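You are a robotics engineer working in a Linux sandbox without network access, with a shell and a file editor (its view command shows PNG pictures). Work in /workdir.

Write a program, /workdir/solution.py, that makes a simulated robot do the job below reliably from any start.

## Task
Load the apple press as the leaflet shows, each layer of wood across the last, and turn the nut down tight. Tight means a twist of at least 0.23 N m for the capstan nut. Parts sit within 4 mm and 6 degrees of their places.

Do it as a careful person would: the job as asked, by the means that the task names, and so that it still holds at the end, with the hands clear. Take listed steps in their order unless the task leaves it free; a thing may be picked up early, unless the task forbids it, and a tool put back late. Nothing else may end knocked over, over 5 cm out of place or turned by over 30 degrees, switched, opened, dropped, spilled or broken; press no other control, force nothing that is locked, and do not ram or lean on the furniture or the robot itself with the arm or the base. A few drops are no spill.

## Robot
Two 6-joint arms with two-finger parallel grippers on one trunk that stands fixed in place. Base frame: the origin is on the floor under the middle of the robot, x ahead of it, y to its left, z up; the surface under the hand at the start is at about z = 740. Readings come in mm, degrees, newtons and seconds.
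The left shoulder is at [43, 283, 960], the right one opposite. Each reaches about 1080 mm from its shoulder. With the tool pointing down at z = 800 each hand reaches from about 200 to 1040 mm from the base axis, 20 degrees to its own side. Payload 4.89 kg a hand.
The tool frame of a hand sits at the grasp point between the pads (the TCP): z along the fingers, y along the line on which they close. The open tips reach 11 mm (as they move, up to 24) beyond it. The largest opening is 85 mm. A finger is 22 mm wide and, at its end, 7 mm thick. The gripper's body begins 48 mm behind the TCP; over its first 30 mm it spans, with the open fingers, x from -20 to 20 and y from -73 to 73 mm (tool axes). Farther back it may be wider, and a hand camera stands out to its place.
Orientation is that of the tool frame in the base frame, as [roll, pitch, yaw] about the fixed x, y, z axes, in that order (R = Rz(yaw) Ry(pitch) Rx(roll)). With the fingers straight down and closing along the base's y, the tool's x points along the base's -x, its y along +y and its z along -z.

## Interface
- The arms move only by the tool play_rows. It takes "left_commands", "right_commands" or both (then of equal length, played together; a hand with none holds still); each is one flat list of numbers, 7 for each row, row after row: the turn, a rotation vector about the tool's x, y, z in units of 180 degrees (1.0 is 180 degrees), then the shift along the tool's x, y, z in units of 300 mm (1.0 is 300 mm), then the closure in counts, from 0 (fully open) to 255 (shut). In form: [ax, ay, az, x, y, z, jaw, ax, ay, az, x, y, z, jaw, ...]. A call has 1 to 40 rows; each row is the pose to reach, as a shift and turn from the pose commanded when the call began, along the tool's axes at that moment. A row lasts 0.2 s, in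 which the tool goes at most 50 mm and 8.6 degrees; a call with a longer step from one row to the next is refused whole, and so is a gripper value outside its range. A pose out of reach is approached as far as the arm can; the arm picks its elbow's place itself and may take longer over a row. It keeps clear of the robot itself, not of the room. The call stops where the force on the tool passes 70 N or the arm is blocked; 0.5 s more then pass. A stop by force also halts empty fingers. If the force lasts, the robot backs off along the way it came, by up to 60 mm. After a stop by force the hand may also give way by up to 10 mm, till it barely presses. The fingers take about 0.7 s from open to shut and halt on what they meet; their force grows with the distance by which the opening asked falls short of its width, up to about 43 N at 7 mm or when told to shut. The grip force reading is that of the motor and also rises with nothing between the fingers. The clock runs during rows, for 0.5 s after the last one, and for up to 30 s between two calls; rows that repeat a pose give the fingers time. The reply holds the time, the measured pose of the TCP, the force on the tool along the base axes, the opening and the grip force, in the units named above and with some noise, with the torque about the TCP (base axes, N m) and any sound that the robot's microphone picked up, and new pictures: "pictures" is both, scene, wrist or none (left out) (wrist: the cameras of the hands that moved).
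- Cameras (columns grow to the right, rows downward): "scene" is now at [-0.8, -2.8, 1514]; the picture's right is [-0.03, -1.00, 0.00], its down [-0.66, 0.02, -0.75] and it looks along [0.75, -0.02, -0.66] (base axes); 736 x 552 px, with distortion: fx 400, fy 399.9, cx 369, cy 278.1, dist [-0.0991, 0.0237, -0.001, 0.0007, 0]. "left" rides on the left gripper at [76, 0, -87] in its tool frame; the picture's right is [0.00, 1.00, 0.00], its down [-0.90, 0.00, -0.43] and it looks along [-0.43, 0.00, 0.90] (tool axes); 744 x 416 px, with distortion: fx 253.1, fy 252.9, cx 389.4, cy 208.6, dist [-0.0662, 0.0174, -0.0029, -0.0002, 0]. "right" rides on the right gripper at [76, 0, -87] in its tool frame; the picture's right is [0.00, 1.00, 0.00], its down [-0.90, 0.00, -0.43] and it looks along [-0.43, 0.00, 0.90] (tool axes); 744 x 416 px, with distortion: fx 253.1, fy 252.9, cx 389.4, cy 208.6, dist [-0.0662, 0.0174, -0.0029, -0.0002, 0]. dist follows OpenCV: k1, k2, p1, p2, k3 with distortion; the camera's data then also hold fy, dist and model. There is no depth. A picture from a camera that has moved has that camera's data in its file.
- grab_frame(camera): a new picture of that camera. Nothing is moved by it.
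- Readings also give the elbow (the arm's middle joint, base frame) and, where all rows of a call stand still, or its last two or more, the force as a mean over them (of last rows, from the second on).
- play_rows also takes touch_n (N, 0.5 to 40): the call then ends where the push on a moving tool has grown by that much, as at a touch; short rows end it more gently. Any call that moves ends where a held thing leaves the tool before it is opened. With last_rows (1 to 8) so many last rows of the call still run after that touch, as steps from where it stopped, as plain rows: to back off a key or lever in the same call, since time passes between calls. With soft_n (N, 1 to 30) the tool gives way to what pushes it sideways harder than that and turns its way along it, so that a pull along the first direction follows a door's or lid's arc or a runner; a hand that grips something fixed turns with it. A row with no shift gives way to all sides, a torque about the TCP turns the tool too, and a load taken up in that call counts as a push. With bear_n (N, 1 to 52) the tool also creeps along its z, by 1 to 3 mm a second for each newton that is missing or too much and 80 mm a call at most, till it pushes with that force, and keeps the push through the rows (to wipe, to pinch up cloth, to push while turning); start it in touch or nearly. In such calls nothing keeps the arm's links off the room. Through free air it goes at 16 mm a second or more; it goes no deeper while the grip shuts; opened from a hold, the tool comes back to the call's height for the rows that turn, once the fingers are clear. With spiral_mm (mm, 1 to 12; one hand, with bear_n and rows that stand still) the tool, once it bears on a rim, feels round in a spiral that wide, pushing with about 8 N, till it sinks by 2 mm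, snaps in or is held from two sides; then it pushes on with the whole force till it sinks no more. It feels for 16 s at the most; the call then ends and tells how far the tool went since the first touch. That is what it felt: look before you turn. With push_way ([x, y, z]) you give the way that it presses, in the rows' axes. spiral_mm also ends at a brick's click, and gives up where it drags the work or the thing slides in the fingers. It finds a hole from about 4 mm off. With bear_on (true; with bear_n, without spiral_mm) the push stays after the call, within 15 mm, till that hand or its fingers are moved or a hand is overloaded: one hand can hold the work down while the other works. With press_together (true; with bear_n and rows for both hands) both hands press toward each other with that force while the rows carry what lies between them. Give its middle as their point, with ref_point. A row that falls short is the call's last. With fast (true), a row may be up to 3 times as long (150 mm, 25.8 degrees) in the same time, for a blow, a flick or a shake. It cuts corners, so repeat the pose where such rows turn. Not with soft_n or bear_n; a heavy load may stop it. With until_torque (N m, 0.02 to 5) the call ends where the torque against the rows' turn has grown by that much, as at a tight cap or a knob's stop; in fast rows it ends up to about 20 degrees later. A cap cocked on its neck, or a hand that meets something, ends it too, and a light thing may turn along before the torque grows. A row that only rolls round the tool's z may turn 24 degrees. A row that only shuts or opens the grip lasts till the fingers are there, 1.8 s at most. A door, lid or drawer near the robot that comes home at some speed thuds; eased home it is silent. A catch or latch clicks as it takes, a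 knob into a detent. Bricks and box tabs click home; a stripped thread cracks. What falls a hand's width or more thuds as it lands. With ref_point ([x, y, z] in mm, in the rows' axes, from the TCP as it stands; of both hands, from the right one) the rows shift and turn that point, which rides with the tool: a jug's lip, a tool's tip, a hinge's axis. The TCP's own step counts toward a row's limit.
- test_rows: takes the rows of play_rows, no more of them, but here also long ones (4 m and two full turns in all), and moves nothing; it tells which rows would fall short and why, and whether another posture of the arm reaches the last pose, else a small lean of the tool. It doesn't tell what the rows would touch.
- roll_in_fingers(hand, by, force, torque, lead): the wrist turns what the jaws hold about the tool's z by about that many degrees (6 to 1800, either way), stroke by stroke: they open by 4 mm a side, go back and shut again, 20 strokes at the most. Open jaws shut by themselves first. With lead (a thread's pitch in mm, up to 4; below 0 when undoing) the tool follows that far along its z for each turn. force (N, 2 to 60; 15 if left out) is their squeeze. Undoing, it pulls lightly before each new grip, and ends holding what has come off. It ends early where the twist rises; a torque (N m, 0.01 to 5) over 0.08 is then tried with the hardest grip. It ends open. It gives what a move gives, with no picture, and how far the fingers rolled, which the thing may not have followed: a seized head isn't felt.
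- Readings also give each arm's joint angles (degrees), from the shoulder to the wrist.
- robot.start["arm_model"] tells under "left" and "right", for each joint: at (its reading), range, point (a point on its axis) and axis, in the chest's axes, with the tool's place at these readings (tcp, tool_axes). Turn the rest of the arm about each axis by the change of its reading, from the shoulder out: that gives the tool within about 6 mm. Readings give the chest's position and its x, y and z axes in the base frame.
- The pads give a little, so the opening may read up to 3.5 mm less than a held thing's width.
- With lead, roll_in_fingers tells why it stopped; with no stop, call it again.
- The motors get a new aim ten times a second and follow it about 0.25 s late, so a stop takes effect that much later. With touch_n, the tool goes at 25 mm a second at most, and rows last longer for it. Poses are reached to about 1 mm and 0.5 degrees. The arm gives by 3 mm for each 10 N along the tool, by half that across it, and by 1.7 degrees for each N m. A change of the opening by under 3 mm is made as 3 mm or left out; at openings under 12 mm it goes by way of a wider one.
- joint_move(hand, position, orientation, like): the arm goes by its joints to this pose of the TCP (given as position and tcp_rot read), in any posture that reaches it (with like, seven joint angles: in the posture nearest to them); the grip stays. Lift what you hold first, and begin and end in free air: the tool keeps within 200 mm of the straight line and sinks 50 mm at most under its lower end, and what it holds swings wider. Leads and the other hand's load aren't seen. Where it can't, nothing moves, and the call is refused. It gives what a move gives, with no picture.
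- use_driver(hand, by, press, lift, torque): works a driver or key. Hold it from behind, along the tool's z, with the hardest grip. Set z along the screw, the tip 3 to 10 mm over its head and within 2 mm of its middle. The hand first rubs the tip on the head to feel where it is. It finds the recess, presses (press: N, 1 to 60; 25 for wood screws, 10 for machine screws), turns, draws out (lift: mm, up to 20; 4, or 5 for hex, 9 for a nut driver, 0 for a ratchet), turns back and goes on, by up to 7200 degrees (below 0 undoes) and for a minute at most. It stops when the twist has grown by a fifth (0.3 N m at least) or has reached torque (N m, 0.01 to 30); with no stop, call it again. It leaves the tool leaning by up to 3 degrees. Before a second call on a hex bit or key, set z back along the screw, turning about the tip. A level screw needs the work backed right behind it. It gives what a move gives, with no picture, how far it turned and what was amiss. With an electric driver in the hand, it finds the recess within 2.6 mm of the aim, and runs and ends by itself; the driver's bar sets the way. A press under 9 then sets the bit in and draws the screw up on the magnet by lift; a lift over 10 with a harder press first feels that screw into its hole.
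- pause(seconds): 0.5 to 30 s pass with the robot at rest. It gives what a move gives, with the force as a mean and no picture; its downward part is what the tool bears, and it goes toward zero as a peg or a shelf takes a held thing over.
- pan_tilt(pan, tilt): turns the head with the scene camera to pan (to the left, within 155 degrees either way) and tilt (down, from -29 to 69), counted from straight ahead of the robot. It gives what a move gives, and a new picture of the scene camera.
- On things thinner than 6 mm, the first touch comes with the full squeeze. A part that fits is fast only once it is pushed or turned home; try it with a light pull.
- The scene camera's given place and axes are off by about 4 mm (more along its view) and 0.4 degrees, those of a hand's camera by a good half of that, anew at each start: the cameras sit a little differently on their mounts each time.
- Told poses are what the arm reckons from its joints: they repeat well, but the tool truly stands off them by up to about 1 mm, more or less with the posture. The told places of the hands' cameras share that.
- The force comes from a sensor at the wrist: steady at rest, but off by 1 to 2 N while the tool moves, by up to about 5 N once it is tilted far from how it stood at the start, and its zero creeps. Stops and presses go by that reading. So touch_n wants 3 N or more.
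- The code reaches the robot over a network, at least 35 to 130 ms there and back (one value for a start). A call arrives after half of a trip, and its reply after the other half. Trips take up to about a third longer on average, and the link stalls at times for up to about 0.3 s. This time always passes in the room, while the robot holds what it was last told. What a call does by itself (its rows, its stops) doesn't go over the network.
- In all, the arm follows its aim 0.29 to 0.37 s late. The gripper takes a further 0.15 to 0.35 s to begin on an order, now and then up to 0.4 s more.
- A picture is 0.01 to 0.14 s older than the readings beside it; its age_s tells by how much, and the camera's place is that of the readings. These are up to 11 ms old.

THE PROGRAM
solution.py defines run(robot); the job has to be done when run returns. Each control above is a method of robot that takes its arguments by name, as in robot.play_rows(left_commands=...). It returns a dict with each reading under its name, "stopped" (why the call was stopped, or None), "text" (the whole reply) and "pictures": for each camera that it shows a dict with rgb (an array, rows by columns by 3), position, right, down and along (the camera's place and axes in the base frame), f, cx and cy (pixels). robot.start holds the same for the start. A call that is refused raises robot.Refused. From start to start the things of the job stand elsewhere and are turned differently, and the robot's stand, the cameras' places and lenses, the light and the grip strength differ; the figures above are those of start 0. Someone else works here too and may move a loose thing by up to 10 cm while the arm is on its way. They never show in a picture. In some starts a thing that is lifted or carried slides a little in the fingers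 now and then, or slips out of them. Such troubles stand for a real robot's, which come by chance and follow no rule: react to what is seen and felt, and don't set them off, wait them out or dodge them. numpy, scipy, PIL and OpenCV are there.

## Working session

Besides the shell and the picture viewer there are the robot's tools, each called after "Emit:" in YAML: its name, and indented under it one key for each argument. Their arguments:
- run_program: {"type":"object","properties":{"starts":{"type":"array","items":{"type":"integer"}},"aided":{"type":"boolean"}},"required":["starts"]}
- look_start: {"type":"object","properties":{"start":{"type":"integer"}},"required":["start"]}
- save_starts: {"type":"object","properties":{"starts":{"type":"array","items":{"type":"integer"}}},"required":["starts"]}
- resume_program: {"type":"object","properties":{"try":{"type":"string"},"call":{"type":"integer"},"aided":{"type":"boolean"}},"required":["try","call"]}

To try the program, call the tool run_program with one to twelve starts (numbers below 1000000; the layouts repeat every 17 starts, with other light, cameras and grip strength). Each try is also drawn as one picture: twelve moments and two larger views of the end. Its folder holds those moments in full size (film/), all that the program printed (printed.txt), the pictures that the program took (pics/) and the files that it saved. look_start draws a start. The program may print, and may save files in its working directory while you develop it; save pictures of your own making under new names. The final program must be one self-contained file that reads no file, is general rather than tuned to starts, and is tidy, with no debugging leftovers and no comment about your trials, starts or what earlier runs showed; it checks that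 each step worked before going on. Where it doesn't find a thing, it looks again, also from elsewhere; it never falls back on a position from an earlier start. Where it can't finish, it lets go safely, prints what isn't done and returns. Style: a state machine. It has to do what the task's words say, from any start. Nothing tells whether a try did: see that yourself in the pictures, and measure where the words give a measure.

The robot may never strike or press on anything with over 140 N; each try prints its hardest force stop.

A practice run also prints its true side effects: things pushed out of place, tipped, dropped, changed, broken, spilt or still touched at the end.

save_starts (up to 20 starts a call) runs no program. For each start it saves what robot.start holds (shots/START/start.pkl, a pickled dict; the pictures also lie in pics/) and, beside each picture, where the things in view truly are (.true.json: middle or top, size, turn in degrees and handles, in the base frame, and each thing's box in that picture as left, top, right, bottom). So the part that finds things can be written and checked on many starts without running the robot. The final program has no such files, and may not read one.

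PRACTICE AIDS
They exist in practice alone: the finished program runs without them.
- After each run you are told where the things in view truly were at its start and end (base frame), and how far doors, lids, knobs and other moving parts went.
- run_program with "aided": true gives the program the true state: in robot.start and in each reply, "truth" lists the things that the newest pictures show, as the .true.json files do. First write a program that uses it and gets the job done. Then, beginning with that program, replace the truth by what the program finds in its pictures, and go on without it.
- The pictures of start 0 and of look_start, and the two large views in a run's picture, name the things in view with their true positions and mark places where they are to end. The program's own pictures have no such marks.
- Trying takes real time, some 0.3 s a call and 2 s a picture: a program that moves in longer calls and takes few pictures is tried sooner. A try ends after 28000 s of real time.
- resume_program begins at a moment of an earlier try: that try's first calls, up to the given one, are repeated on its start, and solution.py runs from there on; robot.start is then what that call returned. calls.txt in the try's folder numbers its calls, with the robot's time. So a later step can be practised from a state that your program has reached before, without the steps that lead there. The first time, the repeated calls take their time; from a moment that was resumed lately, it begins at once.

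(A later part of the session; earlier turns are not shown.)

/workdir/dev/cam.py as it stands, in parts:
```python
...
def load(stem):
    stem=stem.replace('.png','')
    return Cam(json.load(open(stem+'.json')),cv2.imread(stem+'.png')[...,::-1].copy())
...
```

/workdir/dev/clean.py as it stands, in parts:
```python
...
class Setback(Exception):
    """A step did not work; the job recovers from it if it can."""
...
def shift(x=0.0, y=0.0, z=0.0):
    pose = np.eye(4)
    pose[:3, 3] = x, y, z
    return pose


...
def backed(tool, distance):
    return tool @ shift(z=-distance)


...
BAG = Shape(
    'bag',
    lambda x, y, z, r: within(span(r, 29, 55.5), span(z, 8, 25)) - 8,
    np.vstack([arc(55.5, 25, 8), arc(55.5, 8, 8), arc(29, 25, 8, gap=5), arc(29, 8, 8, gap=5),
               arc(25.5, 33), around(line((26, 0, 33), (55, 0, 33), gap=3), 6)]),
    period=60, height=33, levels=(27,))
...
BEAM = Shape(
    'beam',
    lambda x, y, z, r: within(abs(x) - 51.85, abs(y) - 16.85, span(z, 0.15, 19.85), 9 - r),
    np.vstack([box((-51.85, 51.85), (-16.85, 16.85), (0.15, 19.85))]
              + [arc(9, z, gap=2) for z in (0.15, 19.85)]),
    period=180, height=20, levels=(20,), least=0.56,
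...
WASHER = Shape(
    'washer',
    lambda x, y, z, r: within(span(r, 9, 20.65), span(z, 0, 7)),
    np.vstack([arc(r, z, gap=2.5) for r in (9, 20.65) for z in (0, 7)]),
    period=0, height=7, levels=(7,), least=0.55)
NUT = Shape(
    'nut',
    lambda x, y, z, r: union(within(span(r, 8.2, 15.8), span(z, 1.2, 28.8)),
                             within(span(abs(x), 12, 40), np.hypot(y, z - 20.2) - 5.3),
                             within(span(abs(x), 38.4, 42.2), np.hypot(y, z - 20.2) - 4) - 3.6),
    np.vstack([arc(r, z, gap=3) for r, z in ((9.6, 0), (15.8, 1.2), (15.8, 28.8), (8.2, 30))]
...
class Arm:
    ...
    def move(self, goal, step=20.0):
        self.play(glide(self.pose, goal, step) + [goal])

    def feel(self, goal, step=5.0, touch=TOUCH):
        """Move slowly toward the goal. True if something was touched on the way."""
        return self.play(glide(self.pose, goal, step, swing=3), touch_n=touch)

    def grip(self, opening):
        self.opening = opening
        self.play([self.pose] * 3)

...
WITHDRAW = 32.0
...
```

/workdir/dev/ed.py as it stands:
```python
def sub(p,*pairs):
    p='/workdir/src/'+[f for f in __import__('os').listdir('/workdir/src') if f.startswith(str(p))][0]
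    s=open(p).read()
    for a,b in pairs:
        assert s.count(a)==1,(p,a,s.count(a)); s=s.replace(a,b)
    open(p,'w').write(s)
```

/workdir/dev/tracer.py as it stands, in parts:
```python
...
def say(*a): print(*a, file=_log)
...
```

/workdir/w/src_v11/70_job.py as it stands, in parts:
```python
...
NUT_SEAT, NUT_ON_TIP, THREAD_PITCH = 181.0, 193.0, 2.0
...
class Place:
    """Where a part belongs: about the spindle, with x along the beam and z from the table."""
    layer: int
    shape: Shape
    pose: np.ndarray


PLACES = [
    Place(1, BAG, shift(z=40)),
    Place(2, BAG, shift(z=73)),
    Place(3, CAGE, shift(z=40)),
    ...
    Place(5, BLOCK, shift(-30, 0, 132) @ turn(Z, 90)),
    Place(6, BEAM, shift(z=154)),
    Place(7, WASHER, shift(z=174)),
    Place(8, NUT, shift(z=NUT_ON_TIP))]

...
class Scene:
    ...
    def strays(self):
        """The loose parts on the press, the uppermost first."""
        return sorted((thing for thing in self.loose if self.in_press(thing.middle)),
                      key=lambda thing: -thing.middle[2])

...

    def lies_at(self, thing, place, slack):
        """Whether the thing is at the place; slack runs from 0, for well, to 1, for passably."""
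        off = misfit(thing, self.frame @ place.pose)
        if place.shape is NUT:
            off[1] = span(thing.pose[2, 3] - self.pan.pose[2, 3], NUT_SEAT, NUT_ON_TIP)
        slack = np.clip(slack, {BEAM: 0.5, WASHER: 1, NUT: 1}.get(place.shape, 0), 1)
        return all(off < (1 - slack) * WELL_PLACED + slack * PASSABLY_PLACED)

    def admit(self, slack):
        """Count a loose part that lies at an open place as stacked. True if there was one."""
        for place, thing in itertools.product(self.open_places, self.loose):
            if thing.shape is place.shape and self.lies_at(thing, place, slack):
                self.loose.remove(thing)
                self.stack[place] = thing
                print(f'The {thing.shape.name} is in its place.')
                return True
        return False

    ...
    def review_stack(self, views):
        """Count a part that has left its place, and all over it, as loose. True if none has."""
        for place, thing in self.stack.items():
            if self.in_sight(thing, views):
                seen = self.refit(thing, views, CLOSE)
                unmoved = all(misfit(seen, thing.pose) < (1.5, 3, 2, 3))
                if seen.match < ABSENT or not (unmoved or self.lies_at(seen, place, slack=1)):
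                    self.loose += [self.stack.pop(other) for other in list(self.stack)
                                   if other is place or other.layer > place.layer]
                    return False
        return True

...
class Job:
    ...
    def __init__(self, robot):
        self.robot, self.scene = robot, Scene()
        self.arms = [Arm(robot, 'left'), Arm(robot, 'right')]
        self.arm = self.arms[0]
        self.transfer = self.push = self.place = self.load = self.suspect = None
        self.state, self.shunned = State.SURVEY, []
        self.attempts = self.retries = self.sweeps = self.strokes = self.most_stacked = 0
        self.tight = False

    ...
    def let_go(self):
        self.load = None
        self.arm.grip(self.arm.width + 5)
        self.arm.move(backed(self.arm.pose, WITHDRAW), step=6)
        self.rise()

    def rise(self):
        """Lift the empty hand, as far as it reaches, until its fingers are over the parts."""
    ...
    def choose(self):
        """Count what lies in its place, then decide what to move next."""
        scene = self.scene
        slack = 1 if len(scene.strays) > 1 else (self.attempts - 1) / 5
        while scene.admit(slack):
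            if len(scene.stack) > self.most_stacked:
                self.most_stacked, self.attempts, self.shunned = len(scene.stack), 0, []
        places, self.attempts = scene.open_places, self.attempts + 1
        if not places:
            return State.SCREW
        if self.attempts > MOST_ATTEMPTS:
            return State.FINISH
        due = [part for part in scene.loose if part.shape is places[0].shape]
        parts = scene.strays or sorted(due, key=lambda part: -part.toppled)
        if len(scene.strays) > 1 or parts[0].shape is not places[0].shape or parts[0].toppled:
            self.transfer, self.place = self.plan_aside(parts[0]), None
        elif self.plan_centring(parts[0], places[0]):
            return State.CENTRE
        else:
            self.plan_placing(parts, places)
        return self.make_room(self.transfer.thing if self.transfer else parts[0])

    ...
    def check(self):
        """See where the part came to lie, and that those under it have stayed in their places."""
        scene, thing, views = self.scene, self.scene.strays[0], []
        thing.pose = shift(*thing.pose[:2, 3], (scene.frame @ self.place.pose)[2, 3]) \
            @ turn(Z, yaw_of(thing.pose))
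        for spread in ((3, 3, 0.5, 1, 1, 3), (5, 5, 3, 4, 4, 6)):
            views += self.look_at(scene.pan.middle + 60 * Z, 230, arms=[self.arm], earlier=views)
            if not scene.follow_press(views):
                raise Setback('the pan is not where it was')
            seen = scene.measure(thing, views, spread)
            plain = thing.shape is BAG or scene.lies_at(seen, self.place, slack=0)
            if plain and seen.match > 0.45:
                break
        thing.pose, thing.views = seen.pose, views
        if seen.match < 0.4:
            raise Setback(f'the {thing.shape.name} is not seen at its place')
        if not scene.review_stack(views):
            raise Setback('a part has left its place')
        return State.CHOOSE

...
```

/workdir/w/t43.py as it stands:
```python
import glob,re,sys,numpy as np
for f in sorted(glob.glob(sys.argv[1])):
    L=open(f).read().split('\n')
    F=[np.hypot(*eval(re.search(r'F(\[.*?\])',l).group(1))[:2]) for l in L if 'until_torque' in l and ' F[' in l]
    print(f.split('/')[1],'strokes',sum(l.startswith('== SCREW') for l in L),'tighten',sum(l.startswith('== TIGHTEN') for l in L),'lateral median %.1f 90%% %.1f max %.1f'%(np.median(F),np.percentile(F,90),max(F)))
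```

```bash
cd /workdir && cut -c1-600 runs/034_start110/log.txt; python3 - <<'E'
import cv2,glob,numpy as np
fs=[f for f in sorted(glob.glob('runs/034_start110/pics/*left.png'))][-4:]
print(fs)
ims=[cv2.resize(cv2.imread(f)[40:400,170:620],None,fx=1.4,fy=1.4,interpolation=cv2.INTER_CUBIC) for f in fs]
cv2.imwrite('w/a.png',np.vstack([np.hstack(ims[:2]),np.hstack(ims[2:])]))
E
grep -n "BAG = " -A6 src/20_shapes.py; grep -n "PAN = " -A8 src/20_shapes.py; grep -n "def gripper_pieces" -B8 -A22 src/20_shapes.py
```

```text
{'left_position': [780.8, -25.7, 850.3], 'left_tcp_rot': [-150.9, -0.1, 179.9], 'left_wrist_force': [-0.6, 1.1, -0.7], 'left_torque': [-0.05, -0.06, 0.03], 'left_grip_width': 53.9, 'left_gripper_force': 0.6, 'left_joint angles': [14.7, 51.4, 0.0, 65.5, 124.8, 61.9, 16.6], 'left_elbow': [380.0, 328.9, 1224.9], 'left_mean force': [-0.23, 1.15, -0.52]}
  #1 t0 grab  {'camera': 'left'}
  #2 t0 grab  {'camera': 'scene'}
  #3 t191 play 1 {'touch_n': 15} l [780.8, -23.7, 853.0] [-150.9, -0.1, 179.9] w53.9 F[-0.8, 1.1, 0.4] T[-0.06, -0.07, 0.03]
  #4 t192 play 1 {'touch_n': 15} l [780.6, -22.7, 855.0] [-150.9, -0.1, 179.9] w53.9 F[-0.2, 0.3, 0.6] T[-0.03, 0.01, -0.02]
  #5 t0 grab  {'camera': 'left'}
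  #6 t193 play 1 {'touch_n': 15} l [780.8, -21.4, 858.1] [-150.9, -0.1, 179.9] w53.9 F[-0.9, 0.4, 0.4] T[-0.07, -0.1, 0.04]
  #7 t194 play 1 {'touch_n': 15} l [780.7, -19.3, 860.1] [-150.9, -0.1, 179.9] w53.9 F[-0.7, 0.0, 0.4] T[-0.01, -0.06, 0.02]
  #8 t0 grab  {'camera': 'left'}
  #9 t194 play 1 {'touch_n': 15} l [780.8, -18.1, 863.3] [-150.9, 0.0, 179.9] w53.9 F[-0.7, 0.1, 1.0] T[0.03, -0.06, 0.02]
  #10 t195 play 1 {'touch_n': 15} l [780.6, -16.4, 866.3] [-150.9, -0.1, 179.9] w53.9 F[-0.6, 0.7, 1.0] T[-0.03, -0.04, 0.01]
  #11 t196 play 1 {'touch_n': 15} l [780.6, -15.1, 868.4] [-150.9, -0.1, 179.9] w53.9 F[-0.9, 0.6, 0.5] T[-0.06, -0.1, 0.03]
  #12 t197 play 1 {'touch_n': 15} l [780.6, -13.9, 871.7] [-150.9, -0.1, 179.9] w53.9 F[-1.0, 0.3, 0.3] T[-0.04, -0.1, 0.04]
  #13 t198 play 1 {'touch_n': 15} l [780.7, -11.8, 873.7] [-150.9, -0.1, 179.9] w53.9 F[-0.9, -0.1, 0.4] T[0.01, -0.09, 0.02]
  #14 t0 grab  {'camera': 'left'}
['runs/034_start110/pics/104_left.png', 'runs/034_start110/pics/108_left.png', 'runs/034_start110/pics/111_left.png', 'runs/034_start110/pics/117_left.png']
100:BAG = Shape(
101-    'bag',
102-    lambda x, y, z, r: within(span(r, 29, 55.5), span(z, 8, 25)) - 8,
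103-    np.vstack([arc(55.5, 25, 8), arc(55.5, 8, 8), arc(29, 25, 8, gap=5), arc(29, 8, 8, gap=5),
104-               arc(25.5, 33), around(line((26, 0, 33), (55, 0, 33), gap=3), 6)]),
105-    period=60, height=33, levels=(27,))
106-
83:PAN = Shape(
84-    'pan',
85-    lambda x, y, z, r: union(within(r - 107, span(z, 32, 40)),
86-                             within(span(r, 105.5, 111.7), span(z, 34, 57.5)),
87-                             within(r - 14, span(z, 40, 54)),
88-                             within(r - 5.5, span(z, 40, 198)) - 2),
89-    np.vstack([arc(105.5, 57.5, gap=7), arc(111.7, 57.5, gap=7), arc(102, 40, gap=7), arc(20, 40),
90-               line((0, 0, 58), (0, 0, 196), 7.5), arc(5.5, 200, gap=2)]),
91-    period=0, height=200, levels=(57,), least=0.35)
231-    return gaps
232-
233-
234-def fingertip(width):
235-    """How far the fingertips reach beyond the TCP at this opening."""
236-    return math.sqrt(57.5 ** 2 - (width / 2 - 5.7) ** 2) - 33.0
237-
238-
239:def gripper_pieces(width):
240-    """The hand as convex pieces in the tool frame: (x range, outline in y and z), both sides."""
241-    pad, tip = width / 2, fingertip(width)
242-    finger = [
243-        ((-11, 11), [(pad, tip), (pad + 7, tip), (pad + 12.5, tip - 6), (pad + 12.5, tip - 38),
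244-                     (pad, tip - 38)]),
245-        ((-13.5, 13.5), [(pad + 8, tip - 30), (pad + 30, tip - 42), (pad + 32, tip - 52),
246-                         (pad, tip - 52), (pad, tip - 38)]),
247-        ((-19.5, 19.5), [(pad + 2, tip - 46), (pad + 13, tip - 46), (19, -88), (7, -84)]),
248-        ((-11, 11), [(pad + 18, tip - 46), (pad + 32, tip - 48), (64 + pad / 4, -73), (38, -100),
249-                     (25, -95)])]
250-    mirrored = [(xs, [(-y, z) for y, z in outline]) for xs, outline in finger]
251-    body = [((-20, 20), [(-13, -53), (13, -53), (26, -64), (26, -72), (-26, -72), (-26, -64)]),
252-            ((-24, 24), [(-38, -72), (38, -72), (38, -100), (-38, -100)]),
253-            ((-38, 38), [(-38, -90), (38, -90), (38, -190), (-38, -190)]),
254-            ((-55, -30), [(-20, -80), (20, -80), (20, -116), (-20, -116)]),
255-            ((38, 98), [(-22, -74), (22, -74), (22, -112), (-22, -112)])]
256-    return finger + mirrored + body
```

View /workdir/w/a.png

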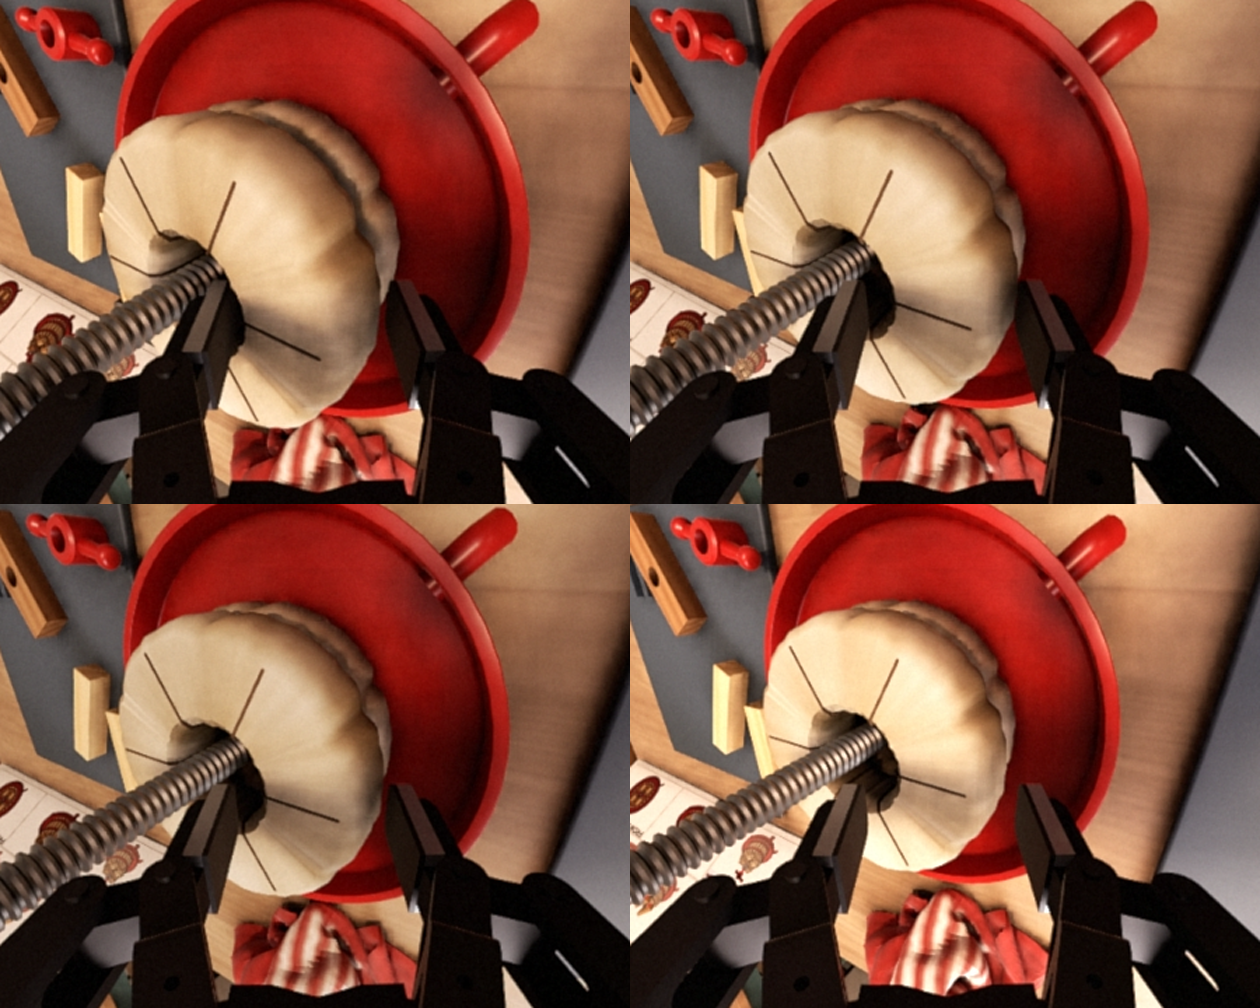

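```bash
cd /workdir && cat > dev/r_withdraw.py <<'E'
def _resume(robot):
    arm=Arm(robot,'left'); arm.opening=53.9
    try: arm.move(backed(arm.pose,WITHDRAW),step=6)
    except Setback as e: say('setback',e)
    robot.grab_frame(camera='left')
E
```

```text
(no output)
```

Emit:
resume_program:
  try: "033_start110"
  call: 83
  aided: true

```text
start 110: the program ran to its end; ended at 191 s after 2 calls; force stops 1, the hardest at 70 N; side effects: none; picture: runs/035_start110/film.png
truly, at the start (base frame, mm): apple press pan middle [780.0, -80.0, 840.0], turned -90.0 degrees; slatted cage middle [784.0, 325.0, 792.0], turned 92.0 degrees; pomace bag middle [768.0, 117.0, 766.0], turned -5.0 degrees; pomace bag middle [856.0, -454.0, 766.0], turned 119.0 degrees; half-moon board middle [619.0, 286.0, 760.0], turned 78.0 degrees; press block middle [860.0, -260.0, 761.0], turned -90.0 degrees; half-moon board middle [918.0, 247.0, 763.0], turned 84.0 degrees; press block middle [825.0, -315.0, 761.0], turned 64.0 degrees; cross beam middle [701.0, -372.0, 760.0], turned 29.0 degrees; iron washer middle [945.0, -306.0, 748.0], turned 91.0 degrees; capstan nut middle [679.0, -263.0, 765.0], turned -108.0 degrees; cage board middle [780.0, 210.0, 745.0], turned -90.0 degrees; block board middle [780.0, -370.0, 749.0], turned -90.0 degrees
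truly, at the end (base frame, mm): apple press pan middle [780.0, -80.0, 840.0], turned -90.0 degrees; slatted cage middle [784.0, 325.0, 792.0], turned 92.0 degrees; pomace bag middle [781.0, -75.0, 829.0], turned -90.0 degrees; pomace bag middle [779.0, -82.0, 796.0], turned 29.0 degrees; half-moon board middle [619.0, 286.0, 760.0], turned 78.0 degrees; press block middle [860.0, -260.0, 761.0], turned -90.0 degrees; half-moon board middle [917.0, 247.0, 763.0], turned 84.0 degrees; press block middle [825.0, -315.0, 761.0], turned 64.0 degrees; cross beam middle [701.0, -372.0, 760.0], turned 29.0 degrees; iron washer middle [945.0, -306.0, 748.0], turned 91.0 degrees; capstan nut middle [679.0, -263.0, 765.0], turned -108.0 degrees; cage board middle [780.0, 210.0, 745.0], turned -90.0 degrees; small red t-shirt middle [1061.0, -71.0, 772.0], its own corners (two of the hem, then the upper outer ends) [[976.0, -86.0, 742.0], [1053.0, -67.0, 741.0], [1109.0, -170.0, 741.0], [1004.0, 3.0, 741.0]], the middle of its top edge [1151.0, -99.0, 742.0], 21% lying open; block board middle [780.0, -370.0, 749.0], turned -90.0 degrees
```

```bash
cd /workdir && cut -c1-500 runs/035_start110/log.txt; cat > dev/r_withdraw.py <<'E'
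def _resume(robot):
    say({k:v for k,v in robot.start.items() if k.startswith('left_') or k in ('stopped',)})
    robot.grab_frame(camera='left'); robot.pause(seconds=0.5)
    arm=Arm(robot,'left'); arm.grip(arm.width)
E
```

```text
  #1 t191 play 7  l [781.2, -23.0, 853.9] [-151.0, 0.0, 179.9] w53.9 F[-1.0, 0.8, 1.4] T[-0.04, -0.09, 0.05] !! stopped in row 3 (left hand): the force on the tool passed its limit at 70 N (the readings are from after the stop); the commanded pose is now the measured one
setback stopped in row 3 (left hand): the force on the tool passed its limit at 70 N (the readings are from after the stop); the commanded pose is now the measured one
  #2 t0 grab  {'camera': 'left'}
```

Emit:
resume_program:
  try: "033_start110"
  call: 84
  aided: true

```text
start 110: the program ran to its end; ended at 193 s after 3 calls; force stops 1, the hardest at 70 N; side effects: none; picture: runs/036_start110/film.png
truly, at the start (base frame, mm): apple press pan middle [780.0, -80.0, 840.0], turned -90.0 degrees; slatted cage middle [784.0, 325.0, 792.0], turned 92.0 degrees; pomace bag middle [768.0, 117.0, 766.0], turned -5.0 degrees; pomace bag middle [856.0, -454.0, 766.0], turned 119.0 degrees; half-moon board middle [619.0, 286.0, 760.0], turned 78.0 degrees; press block middle [860.0, -260.0, 761.0], turned -90.0 degrees; half-moon board middle [918.0, 247.0, 763.0], turned 84.0 degrees; press block middle [825.0, -315.0, 761.0], turned 64.0 degrees; cross beam middle [701.0, -372.0, 760.0], turned 29.0 degrees; iron washer middle [945.0, -306.0, 748.0], turned 91.0 degrees; capstan nut middle [679.0, -263.0, 765.0], turned -108.0 degrees; cage board middle [780.0, 210.0, 745.0], turned -90.0 degrees; block board middle [780.0, -370.0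, 749.0], turned -90.0 degrees
truly, at the end (base frame, mm): apple press pan middle [780.0, -80.0, 840.0], turned -90.0 degrees; slatted cage middle [784.0, 325.0, 792.0], turned 92.0 degrees; pomace bag middle [781.0, -75.0, 829.0], turned -90.0 degrees; pomace bag middle [779.0, -82.0, 796.0], turned 29.0 degrees; half-moon board middle [619.0, 286.0, 760.0], turned 78.0 degrees; press block middle [860.0, -260.0, 761.0], turned -90.0 degrees; half-moon board middle [917.0, 247.0, 763.0], turned 84.0 degrees; press block middle [825.0, -315.0, 761.0], turned 64.0 degrees; cross beam middle [701.0, -372.0, 760.0], turned 29.0 degrees; iron washer middle [945.0, -306.0, 748.0], turned 91.0 degrees; capstan nut middle [679.0, -263.0, 765.0], turned -108.0 degrees; cage board middle [780.0, 210.0, 745.0], turned -90.0 degrees; small red t-shirt middle [1061.0, -71.0, 772.0], its own corners (two of the hem, then the upper outer ends) [[976.0, -86.0, 742.0], [1053.0, -67.0, 741.0], [1109.0, -170.0, 741.0], [1004.0, 3.0, 741.0]], the middle of its top edge [1151.0, -99.0, 742.0], 21% lying open; block board middle [780.0, -370.0, 749.0], turned -90.0 degrees
```

```bash
cd /workdir && cut -c1-700 runs/036_start110/log.txt; ls runs/036_start110/pics | tail -4
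```

```text
{'stopped': 'stopped in row 3 (left hand): the force on the tool passed its limit at 70 N (the readings are from after the stop); the commanded pose is now the measured one', 'left_position': [781.2, -23.0, 854.2], 'left_tcp_rot': [-151.0, 0.0, 179.9], 'left_wrist_force': [-1.0, 0.8, 1.4], 'left_torque': [-0.04, -0.09, 0.05], 'left_grip_width': 53.9, 'left_gripper_force': 0.2, 'left_joint angles': [14.5, 51.0, 0.0, 65.5, 124.4, 62.0, 16.4], 'left_elbow': [378.1, 330.0, 1227.1]}
  #1 t0 grab  {'camera': 'left'}
  #2 t192 paus  {'seconds': 0.5}
  #3 t193 play 3  l [781.2, -22.9, 854.0] [-150.9, -0.1, 179.9] w53.9 F[-1.0, 0.95, 1.25] T[-0.04, -0.08, 0.05]
106_left.json
106_left.png
```

```bash
cd /workdir && cat > dev/r_withdraw.py <<'E'
def _resume(robot):
    arm=Arm(robot,'left'); arm.opening=53.9
    goal=backed(arm.pose,WITHDRAW)
    for k in range(4):
        if not arm.feel(goal,step=2,touch=5): break
    robot.grab_frame(camera='left')
E
```

```text
(no output)
```

Emit:
resume_program:
  try: "033_start110"
  call: 83
  aided: true

```text
start 110: the program ran to its end; ended at 194 s after 2 calls; force stops 0; side effects: none; picture: runs/037_start110/film.png
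truly, at the start (base frame, mm): apple press pan middle [780.0, -80.0, 840.0], turned -90.0 degrees; slatted cage middle [784.0, 325.0, 792.0], turned 92.0 degrees; pomace bag middle [768.0, 117.0, 766.0], turned -5.0 degrees; pomace bag middle [856.0, -454.0, 766.0], turned 119.0 degrees; half-moon board middle [619.0, 286.0, 760.0], turned 78.0 degrees; press block middle [860.0, -260.0, 761.0], turned -90.0 degrees; half-moon board middle [918.0, 247.0, 763.0], turned 84.0 degrees; press block middle [825.0, -315.0, 761.0], turned 64.0 degrees; cross beam middle [701.0, -372.0, 760.0], turned 29.0 degrees; iron washer middle [945.0, -306.0, 748.0], turned 91.0 degrees; capstan nut middle [679.0, -263.0, 765.0], turned -108.0 degrees; cage board middle [780.0, 210.0, 745.0], turned -90.0 degrees; block board middle [780.0, -370.0, 749.0], turned -90.0 degrees
truly, at the end (base frame, mm): apple press pan middle [780.0, -80.0, 840.0], turned -90.0 degrees; slatted cage middle [784.0, 325.0, 792.0], turned 92.0 degrees; pomace bag middle [781.0, -73.0, 829.0], turned -90.0 degrees; pomace bag middle [779.0, -80.0, 796.0], turned 29.0 degrees; half-moon board middle [619.0, 286.0, 760.0], turned 78.0 degrees; press block middle [860.0, -260.0, 761.0], turned -90.0 degrees; half-moon board middle [917.0, 247.0, 763.0], turned 84.0 degrees; press block middle [825.0, -315.0, 761.0], turned 64.0 degrees; cross beam middle [701.0, -372.0, 760.0], turned 29.0 degrees; iron washer middle [945.0, -306.0, 748.0], turned 91.0 degrees; capstan nut middle [679.0, -263.0, 765.0], turned -108.0 degrees; cage board middle [780.0, 210.0, 745.0], turned -90.0 degrees; small red t-shirt middle [1061.0, -71.0, 772.0], its own corners (two of the hem, then the upper outer ends) [[976.0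, -86.0, 742.0], [1053.0, -67.0, 741.0], [1109.0, -170.0, 741.0], [1004.0, 3.0, 741.0]], the middle of its top edge [1151.0, -99.0, 742.0], 21% lying open; block board middle [780.0, -370.0, 749.0], turned -90.0 degrees
```

```bash
cd /workdir && cut -c1-400 runs/037_start110/log.txt; sed -i 's/step=2,touch=5/step=4.6,touch=5/' dev/r_withdraw.py
```

```text
  #1 t194 play 17 {'touch_n': 5} l [780.7, -9.7, 877.8] [-150.9, -0.1, 179.9] w53.9 F[-1.1, -0.2, 0.3] T[0.01, -0.13, 0.04]
  #2 t0 grab  {'camera': 'left'}
```

Emit:
resume_program:
  try: "033_start110"
  call: 83
  aided: true

```text
start 110: the program ran to its end; ended at 192 s after 2 calls; force stops 0; side effects: none; picture: runs/038_start110/film.png
truly, at the start (base frame, mm): apple press pan middle [780.0, -80.0, 840.0], turned -90.0 degrees; slatted cage middle [784.0, 325.0, 792.0], turned 92.0 degrees; pomace bag middle [768.0, 117.0, 766.0], turned -5.0 degrees; pomace bag middle [856.0, -454.0, 766.0], turned 119.0 degrees; half-moon board middle [619.0, 286.0, 760.0], turned 78.0 degrees; press block middle [860.0, -260.0, 761.0], turned -90.0 degrees; half-moon board middle [918.0, 247.0, 763.0], turned 84.0 degrees; press block middle [825.0, -315.0, 761.0], turned 64.0 degrees; cross beam middle [701.0, -372.0, 760.0], turned 29.0 degrees; iron washer middle [945.0, -306.0, 748.0], turned 91.0 degrees; capstan nut middle [679.0, -263.0, 765.0], turned -108.0 degrees; cage board middle [780.0, 210.0, 745.0], turned -90.0 degrees; block board middle [780.0, -370.0, 749.0], turned -90.0 degrees
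truly, at the end (base frame, mm): apple press pan middle [780.0, -80.0, 840.0], turned -90.0 degrees; slatted cage middle [784.0, 325.0, 792.0], turned 92.0 degrees; pomace bag middle [782.0, -76.0, 829.0], turned -88.0 degrees; pomace bag middle [780.0, -82.0, 796.0], turned 30.0 degrees; half-moon board middle [619.0, 286.0, 760.0], turned 78.0 degrees; press block middle [860.0, -260.0, 761.0], turned -90.0 degrees; half-moon board middle [917.0, 247.0, 763.0], turned 84.0 degrees; press block middle [825.0, -315.0, 761.0], turned 64.0 degrees; cross beam middle [701.0, -372.0, 760.0], turned 29.0 degrees; iron washer middle [945.0, -306.0, 748.0], turned 91.0 degrees; capstan nut middle [679.0, -263.0, 765.0], turned -108.0 degrees; cage board middle [780.0, 210.0, 745.0], turned -90.0 degrees; small red t-shirt middle [1061.0, -71.0, 772.0], its own corners (two of the hem, then the upper outer ends) [[976.0, -86.0, 742.0], [1053.0, -67.0, 741.0], [1109.0, -170.0, 741.0], [1004.0, 3.0, 741.0]], the middle of its top edge [1151.0, -99.0, 742.0], 21% lying open; block board middle [780.0, -370.0, 749.0], turned -90.0 degrees
```

```bash
cd /workdir && cut -c1-400 runs/038_start110/log.txt
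```

```text
  #1 t192 play 7 {'touch_n': 5} l [780.3, -9.9, 878.1] [-150.9, -0.1, 179.9] w53.9 F[-0.1, -0.4, 0.5] T[0.06, 0.02, -0.03]
  #2 t0 grab  {'camera': 'left'}
```

```bash
cd /workdir && cat > w/t45.py <<'E'
import sys,glob,pickle,re,os,numpy as np
for d in sorted(glob.glob(sys.argv[1])):
    seq=[]; pan=None
    for f in sorted(glob.glob(d+'/view_*.pkl')):
        t=pickle.load(open(f,'rb'))['truth'] or []
        p=[x for x in t if x['name']=='apple press pan']
        if p: pan=np.array(p[0]['centre'])
        if pan is None: continue
        bags=[np.array(x['centre'])-pan for x in t if x['name']=='pomace bag']
        low=[b for b in bags if np.hypot(*b[:2])<25 and abs(b[2]+44)<4]
        up=[b for b in bags if np.hypot(*b[:2])<25 and abs(b[2]+11)<4]
        if low:
            s='%.1f'%np.hypot(*low[0][:2])+('/%.1f'%np.hypot(*up[0][:2]) if up else '')
            if not seq or seq[-1]!=s: seq.append(s)
    print(os.path.basename(d),' '.join(seq[:9]),'..',seq[-1] if seq else '')
E
python3 w/t45.py 'runs/02[5-9]*' | grep -v 028; python3 w/t45.py 'runs/030*'
```

```text
025_start51 1.4 1.4/3.0 .. 1.4/3.0
025_start52 1.0 1.0/8.5 2.2/1.0 .. 2.2/1.0
025_start53 2.0 2.0/4.1 2.2/3.2 3.2/3.2 3.0/3.2 .. 3.0/3.2
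025_start54 2.0 2.0/8.1 2.8/1.0 2.8/0.0 .. 2.8/0.0
025_start55 2.0 1.0 1.0/5.8 2.2/3.2 2.2/2.2 .. 2.2/2.2
025_start56 2.0 1.0/4.1 2.0/1.4 2.2/1.0 2.0/1.4 2.2/1.0 2.0/2.2 2.0/2.0 .. 2.0/2.0
026_start57 1.0 1.0/2.2 .. 1.0/2.2
026_start58 1.4 1.4/7.3 2.8/2.2 2.8/1.4 2.2/1.4 1.4/2.2 2.2/2.0 .. 2.2/2.0
026_start59 2.0 2.0/2.2 2.2/2.2 2.2/1.4 2.2/1.0 2.2/1.4 .. 2.2/1.4
026_start60 2.0 2.0/7.0 2.8/1.0 2.8 2.8/1.0 2.8 2.8/1.0 2.2/1.0 2.2 .. 2.2
026_start61 1.4 1.4/14.0 3.2/1.0 .. 3.2/1.0
026_start62 2.2 2.2/5.4 3.0/1.0 3.2/1.0 2.2/0.0 2.0/1.0 2.0/0.0 .. 2.0/0.0
027_start63 2.0 2.0/9.4 2.0/0.0 3.0/0.0 3.0/1.0 .. 3.0/1.0
027_start64 2.2 2.2/4.0 3.2/0.0 2.2/1.0 2.2/1.4 2.0/0.0 .. 2.0/0.0
027_start65 1.4 1.4/5.1 2.2/0.0 2.2/1.0 2.0/0.0 2.2/0.0 2.2/1.0 2.2/0.0 .. 2.2/0.0
027_start66 0.0 0.0/5.4 1.0/3.2 2.2/0.0 2.2/1.0 2.2/0.0 .. 2.2/0.0
027_start67 2.2 2.2/12.8 2.2/1.4 2.2/1.0 1.4/1.0 2.2/1.0 .. 2.2/1.0
027_start68 2.2 3.0/2.2 1.4/8.0 2.2/0.0 2.2/1.0 .. 2.2/1.0
029_start108 2.2 2.0/4.0 1.0/1.4 .. 1.0/1.4
029_start65 2.0 2.0/8.6 2.0/1.4 3.0/1.4 2.0/1.4 2.0/1.0 2.2/1.4 3.0/1.4 3.0 .. 3.0/1.4
030_start57 1.0 1.0/2.0 .. 1.0/2.0
030_start61 1.4 1.4/10.2 3.0/1.0 3.2/1.0 .. 3.2/1.0
030_start65 2.2 2.0/1.0 .. 2.0/1.0
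```

```bash
cd /workdir && PYTHONPATH=dev python3 - <<'E'
from ed import sub
sub(70,
('''    """Where a part belongs: about the spindle, with x along the beam and z from the table."""
    layer: int
    shape: Shape
    pose: np.ndarray
''','''    """Where a part belongs: about the spindle, with x along the beam and z from the table.

    slack: how well the part has to lie there at first; 0 stands for well, 1 for passably.
    """
    layer: int
    shape: Shape
    pose: np.ndarray
    slack: float = 0.0
'''),
("    Place(1, BAG, shift(z=40)),\n","    Place(1, BAG, shift(z=40), slack=-0.5),  # the upper bag may yet drag it a little\n"),
("Place(6, BEAM, shift(z=154)),","Place(6, BEAM, shift(z=154), slack=0.5),"),
("Place(7, WASHER, shift(z=174)),","Place(7, WASHER, shift(z=174), slack=1),"),
("Place(8, NUT, shift(z=NUT_ON_TIP))]","Place(8, NUT, shift(z=NUT_ON_TIP), slack=1)]"),
('''    def lies_at(self, thing, place, slack):
        """Whether the thing is at the place; slack runs from 0, for well, to 1, for passably."""
''','''    def lies_at(self, thing, place, ease):
        """Whether the thing is at the place; ease, from 0 to 1, widens its slack to passably."""
'''),
("        slack = np.clip(slack, {BEAM: 0.5, WASHER: 1, NUT: 1}.get(place.shape, 0), 1)\n","        slack = np.interp(ease, (0, 1), (place.slack, 1))\n"),
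("    def admit(self, slack):","    def admit(self, ease):"),
("self.lies_at(thing, place, slack):","self.lies_at(thing, place, ease):"),
("self.lies_at(seen, place, slack=1)","self.lies_at(seen, place, ease=1)"),
("scene.lies_at(seen, self.place, slack=0)","scene.lies_at(seen, self.place, ease=0)"),
('''        self.attempts = self.retries = self.sweeps = self.strokes = self.most_stacked = 0
''','''        self.attempts = self.checks = self.retries = 0
        self.sweeps = self.strokes = self.most_stacked = 0
'''),
('''        slack = 1 if len(scene.strays) > 1 else (self.attempts - 1) / 5
        while scene.admit(slack):
            if len(scene.stack) > self.most_stacked:
                self.most_stacked, self.attempts, self.shunned = len(scene.stack), 0, []
''','''        ease = 1 if len(scene.strays) > 1 else max(self.checks - 1, self.attempts - 7) / 5
        while scene.admit(ease):
            if len(scene.stack) > self.most_stacked:
                self.most_stacked, self.shunned = len(scene.stack), []
                self.attempts = self.checks = 0
'''),
('''        scene, thing, views = self.scene, self.scene.strays[0], []
''','''        scene, thing, views = self.scene, self.scene.strays[0], []
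        self.checks += 1
'''),
('''        self.arm.move(backed(self.arm.pose, WITHDRAW), step=6)
        self.rise()
''','''        if self.arm.feel(backed(self.arm.pose, WITHDRAW), step=2, touch=15):
            raise Setback('the fingers are caught')
        self.rise()
'''))
E
awk 'length>100' src/*.py; grep -n "slack\|ease" src/70_job.py | grep -v -i release | cut -c1-120; python3 dev/build.py debug; cat dev/mode.txt
```

```text
24:    slack: how well the part has to lie there at first; 0 stands for well, 1 for passably.
29:    slack: float = 0.0
33:    Place(1, BAG, shift(z=40), slack=-0.5),  # the upper bag may yet drag it a little
40:    Place(6, BEAM, shift(z=154), slack=0.5),
41:    Place(7, WASHER, shift(z=174), slack=1),
42:    Place(8, NUT, shift(z=NUT_ON_TIP), slack=1)]
116:    def lies_at(self, thing, place, ease):
117:        """Whether the thing is at the place; ease, from 0 to 1, widens its slack to passably."""
121:        slack = np.interp(ease, (0, 1), (place.slack, 1))
122:        return all(off < (1 - slack) * WELL_PLACED + slack * PASSABLY_PLACED)
124:    def admit(self, ease):
127:            if thing.shape is place.shape and self.lies_at(thing, place, ease):
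152:                if seen.match < ABSENT or not (unmoved or self.lies_at(seen, place, ease=1)):
425:        ease = 1 if len(scene.strays) > 1 else max(self.checks - 1, self.attempts - 7) / 5
426:        while scene.admit(ease):
603:            plain = thing.shape is BAG or scene.lies_at(seen, self.place, ease=0)
none
```

Emit:
run_program:
  starts: [110,57,61,64]
  aided: true

```text
start 110: the program ran to its end; ended at 912 s after 418 calls; force stops 0; side effects: none; picture: runs/039_start110/film.png
truly, at the start (base frame, mm): apple press pan middle [780.0, -80.0, 840.0], turned -90.0 degrees; slatted cage middle [784.0, 325.0, 792.0], turned 92.0 degrees; pomace bag middle [768.0, 117.0, 766.0], turned -5.0 degrees; pomace bag middle [856.0, -454.0, 766.0], turned 119.0 degrees; half-moon board middle [619.0, 286.0, 760.0], turned 78.0 degrees; press block middle [860.0, -260.0, 761.0], turned -90.0 degrees; half-moon board middle [918.0, 247.0, 763.0], turned 84.0 degrees; press block middle [825.0, -315.0, 761.0], turned 64.0 degrees; cross beam middle [701.0, -372.0, 760.0], turned 29.0 degrees; iron washer middle [945.0, -306.0, 748.0], turned 91.0 degrees; capstan nut middle [679.0, -263.0, 765.0], turned -108.0 degrees; cage board middle [780.0, 210.0, 745.0], turned -90.0 degrees; block board middle [780.0, -370.0, 749.0], turned -90.0 degrees
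truly, at the end (base frame, mm): apple press pan middle [780.0, -80.0, 840.0], turned -90.0 degrees; slatted cage middle [780.0, -80.0, 822.0], turned -107.0 degrees; pomace bag middle [780.0, -82.0, 829.0], turned -90.0 degrees; pomace bag middle [779.0, -82.0, 796.0], turned 27.0 degrees; half-moon board middle [813.0, -79.0, 859.0], turned -90.0 degrees; press block middle [780.0, -50.0, 883.0], turned -90.0 degrees; half-moon board middle [747.0, -80.0, 859.0], turned 90.0 degrees; press block middle [781.0, -110.0, 883.0], turned 90.0 degrees; cross beam middle [780.0, -81.0, 904.0], turned -89.0 degrees; iron washer middle [780.0, -80.0, 917.0], turned -179.0 degrees; capstan nut middle [780.0, -80.0, 936.0], turned 141.0 degrees
The bag is in its place.
The bag is in its place.
The cage is in its place.
The half-moon board is in its place.
The half-moon board is in its place.
The block is in its place.
The block is in its place.
The beam is in its place.
The washer is in its place.
The nut is in its place.
The nut is tight, at 0.47 N m.
The press is loaded and tight.

start 57: the program ran to its end; ended at 1106 s after 541 calls; force stops 0; side effects: none; picture: runs/039_start57/film.png
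truly, at the start (base frame, mm): apple press pan middle [855.0, -30.0, 840.0], turned -94.0 degrees; slatted cage middle [868.0, 362.0, 792.0], turned 5.0 degrees; pomace bag middle [757.0, 177.0, 766.0], turned 85.0 degrees; pomace bag middle [898.0, -382.0, 766.0], turned -88.0 degrees; half-moon board middle [706.0, 370.0, 763.0], turned 57.0 degrees; press block middle [896.0, -202.0, 761.0], turned -88.0 degrees; half-moon board middle [967.0, 166.0, 763.0], turned 28.0 degrees; press block middle [899.0, -262.0, 761.0], turned -88.0 degrees; cross beam middle [769.0, -245.0, 760.0], turned -91.0 degrees; iron washer middle [797.0, -392.0, 753.0], turned 7.0 degrees; capstan nut middle [660.0, -362.0, 755.0], turned 38.0 degrees; block board middle [821.0, -315.0, 749.0], turned -88.0 degrees; cage board middle [830.0, 260.0, 745.0], turned -90.0 degrees
truly, at the end (base frame, mm): apple press pan middle [855.0, -30.0, 840.0], turned -94.0 degrees; slatted cage middle [855.0, -30.0, 822.0], turned 53.0 degrees; pomace bag middle [857.0, -30.0, 796.0], turned -34.0 degrees; half-moon board middle [823.0, -28.0, 859.0], turned 86.0 degrees; press block middle [852.0, -58.0, 883.0], turned -94.0 degrees; half-moon board middle [888.0, -33.0, 859.0], turned -95.0 degrees; press block middle [857.0, 1.0, 883.0], turned -95.0 degrees; cross beam middle [856.0, -30.0, 904.0], turned 86.0 degrees; iron washer middle [855.0, -30.0, 917.0], turned -68.0 degrees; capstan nut middle [855.0, -30.0, 936.0], turned 15.0 degrees
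The bag is in its place.
The bag is in its place.
The cage is in its place.
The half-moon board is in its place.
The half-moon board is in its place.
grasp: the block is not between the fingers
The block is in its place.
The block is in its place.
The beam is in its place.
The washer is in its place.
The nut is in its place.
The nut is tight, at 0.53 N m.
The press is loaded and tight.

start 61: the program ran to its end; ended at 940 s after 414 calls; force stops 0; side effects: none; picture: runs/039_start61/film.png
truly, at the start (base frame, mm): apple press pan middle [740.0, 30.0, 840.0], turned 90.0 degrees; slatted cage middle [648.0, -377.0, 790.0], turned -33.0 degrees; pomace bag middle [847.0, -188.0, 766.0], turned 90.0 degrees; pomace bag middle [695.0, 390.0, 766.0], turned 90.0 degrees; half-moon board middle [929.0, -363.0, 761.0], turned 179.0 degrees; press block middle [714.0, 199.0, 761.0], turned -87.0 degrees; half-moon board middle [643.0, -163.0, 763.0], turned -40.0 degrees; press block middle [635.0, 282.0, 761.0], turned -96.0 degrees; cross beam middle [794.0, 278.0, 760.0], turned -91.0 degrees; iron washer middle [829.0, 443.0, 753.0], turned 166.0 degrees; capstan nut middle [882.0, 297.0, 765.0], turned 48.0 degrees; apple press leaflet middle [470.0, 415.0, 873.0], turned 90.0 degrees; small red t-shirt middle [489.0, 21.0, 772.0], its own corners (two of the hem, then the upper outer ends) [[574.0, 35.0, 742.0], [497.0, 17.0, 741.0], [441.0, 119.0, 741.0], [546.0, -53.0, 741.0]], the middle of its top edge [399.0, 48.0, 742.0], 21% lying open; cage board middle [770.0, -260.0, 745.0], turned 90.0 degrees
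truly, at the end (base frame, mm): apple press pan middle [740.0, 30.0, 840.0], turned 90.0 degrees; slatted cage middle [740.0, 30.0, 822.0], turned 74.0 degrees; pomace bag middle [740.0, 28.0, 796.0], turned 141.0 degrees; pomace bag middle [740.0, 29.0, 829.0], turned 58.0 degrees; half-moon board middle [773.0, 30.0, 859.0], turned -90.0 degrees; press block middle [740.0, -1.0, 883.0], turned -89.0 degrees; half-moon board middle [708.0, 29.0, 859.0], turned 90.0 degrees; press block middle [740.0, 59.0, 883.0], turned -90.0 degrees; cross beam middle [740.0, 29.0, 904.0], turned -90.0 degrees; iron washer middle [741.0, 29.0, 917.0], turned -162.0 degrees; capstan nut middle [740.0, 30.0, 936.0], turned 43.0 degrees; apple press leaflet middle [470.0, 415.0, 873.0], turned 90.0 degrees
The bag is in its place.
The bag is in its place.
The cage is in its place.
The half-moon board is in its place.
The half-moon board is in its place.
The block is in its place.
The block is in its place.
The beam is in its place.
The washer is in its place.
The nut is in its place.
The nut is tight, at 0.47 N m.
The press is loaded and tight.

start 64: the program ran to its end; ended at 999 s after 482 calls; force stops 0; side effects: none; picture: runs/039_start64/film.png
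truly, at the start (base frame, mm): apple press pan middle [834.0, -29.0, 840.0], turned -95.0 degrees; slatted cage middle [937.0, 375.0, 790.0], turned -9.0 degrees; pomace bag middle [753.0, 188.0, 766.0], turned -90.0 degrees; pomace bag middle [887.0, -433.0, 766.0], turned -8.0 degrees; half-moon board middle [738.0, 332.0, 763.0], turned -90.0 degrees; press block middle [899.0, -198.0, 761.0], turned -81.0 degrees; half-moon board middle [981.0, 180.0, 762.0], turned -138.0 degrees; press block middle [964.0, -282.0, 761.0], turned -150.0 degrees; cross beam middle [805.0, -250.0, 760.0], turned -90.0 degrees; iron washer middle [766.0, -394.0, 761.0], turned 162.0 degrees; capstan nut middle [730.0, -250.0, 765.0], turned -90.0 degrees; block board middle [830.0, -320.0, 749.0], turned -90.0 degrees
truly, at the end (base frame, mm): apple press pan middle [834.0, -30.0, 840.0], turned -95.0 degrees; slatted cage middle [834.0, -31.0, 822.0], turned -29.0 degrees; pomace bag middle [832.0, -30.0, 829.0], turned 144.0 degrees; pomace bag middle [833.0, -32.0, 796.0], turned -96.0 degrees; half-moon board middle [867.0, -32.0, 859.0], turned -94.0 degrees; press block middle [830.0, -59.0, 883.0], turned -95.0 degrees; half-moon board middle [801.0, -26.0, 859.0], turned 86.0 degrees; press block middle [834.0, -1.0, 883.0], turned -95.0 degrees; cross beam middle [834.0, -31.0, 904.0], turned -95.0 degrees; iron washer middle [834.0, -30.0, 917.0], turned -32.0 degrees; capstan nut middle [834.0, -30.0, 936.0], turned 174.0 degrees
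The bag is in its place.
The bag is in its place.
The cage is in its place.
grasp: stopped in row 7 (left hand): the held thing left the tool; the commanded pose is now the measured one
The half-moon board is in its place.
The half-moon board is in its place.
The block is in its place.
carry: stopped in row 4 (right hand): the held thing left the tool; the commanded pose is now the measured one
The block is in its place.
The beam is in its place.
The washer is in its place.
The nut is in its place.
The nut is tight, at 0.52 N m.
The press is loaded and tight.
```

```bash
cd /workdir; python3 w/t45.py 'runs/039*'; python3 w/t43.py 'runs/039*/log.txt'; for s in 110 57 61 64; do echo $s $(grep '^==' runs/039_start$s/log.txt | cut -d' ' -f2 | cut -c1-3 | head -28 | tr '\n' ' '); grep -m3 '   push' runs/039_start$s/log.txt | cut -c1-120; done; grep -h "asked" runs/039*/log.txt | grep -c "touch_n': 15"
```

```text
039_start110 1.0 1.0/8.0 2.2/2.0 .. 2.2/2.0
039_start57 1.0 1.0/3.2 2.0/1.0 .. 2.0/1.0
039_start61 1.0 0.0/13.0 2.0/13.9 2.0/1.0 .. 2.0/1.0
039_start64 2.2 2.2/5.0 3.2/1.4 3.2/2.2 2.2/2.0 .. 2.2/2.0
039_start110 strokes 10 tighten 1 lateral median 5.8 90% 9.9 max 12.3
039_start57 strokes 24 tighten 1 lateral median 5.0 90% 8.3 max 10.3
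039_start61 strokes 9 tighten 1 lateral median 3.5 90% 6.0 max 7.0
039_start64 strokes 11 tighten 1 lateral median 7.0 90% 10.0 max 11.7
110 SUR CHO APP GRA CAR LOW REL CHE CHO CEN CHE CHO APP GRA CAR LOW REL CHE CHO CEN CHE CHO APP GRA CAR LOW REL CHE
   push bag right cost 2.1 [721.6, -12.6, 815.7] -> [727.9, -20.0, 815.7] lean 18
   push bag left cost 0.9 [781.3, 15.5, 848.5] -> [780.9, -1.8, 848.5] lean 18
57 SUR CHO APP GRA CAR LOW REL CHE CHO APP GRA CAR LOW REL CHE CHO CEN CHE CHO APP GRA CAR LOW REL CHE CHO APP GRA
   push bag right cost 0.8 [765.6, -20.1, 848.7] -> [777.0, -21.4, 848.7] lean 18
61 SUR CHO APP GRA CAR LOW REL CHE CHO APP GRA CAR LOW REL CHE CHO CEN CHE CHO CEN CHE CHO APP GRA CAR LOW REL CHE
   push bag left cost 0.9 [640.0, 30.5, 848.7] -> [661.5, 30.2, 848.7] lean 18
   push bag left cost 4.3 [820.0, 91.9, 845.7] -> [801.6, 80.1, 845.7] lean 30
64 SUR CHO APP GRA CAR LOW REL CHE CHO APP GRA CAR LOW REL CHE CHO CEN CHE CHO APP GRA CAR LOW REL CHE CHO APP GRA
   push bag left cost 0.9 [778.5, 44.0, 848.8] -> [786.4, 33.6, 848.8] lean 18
0
```

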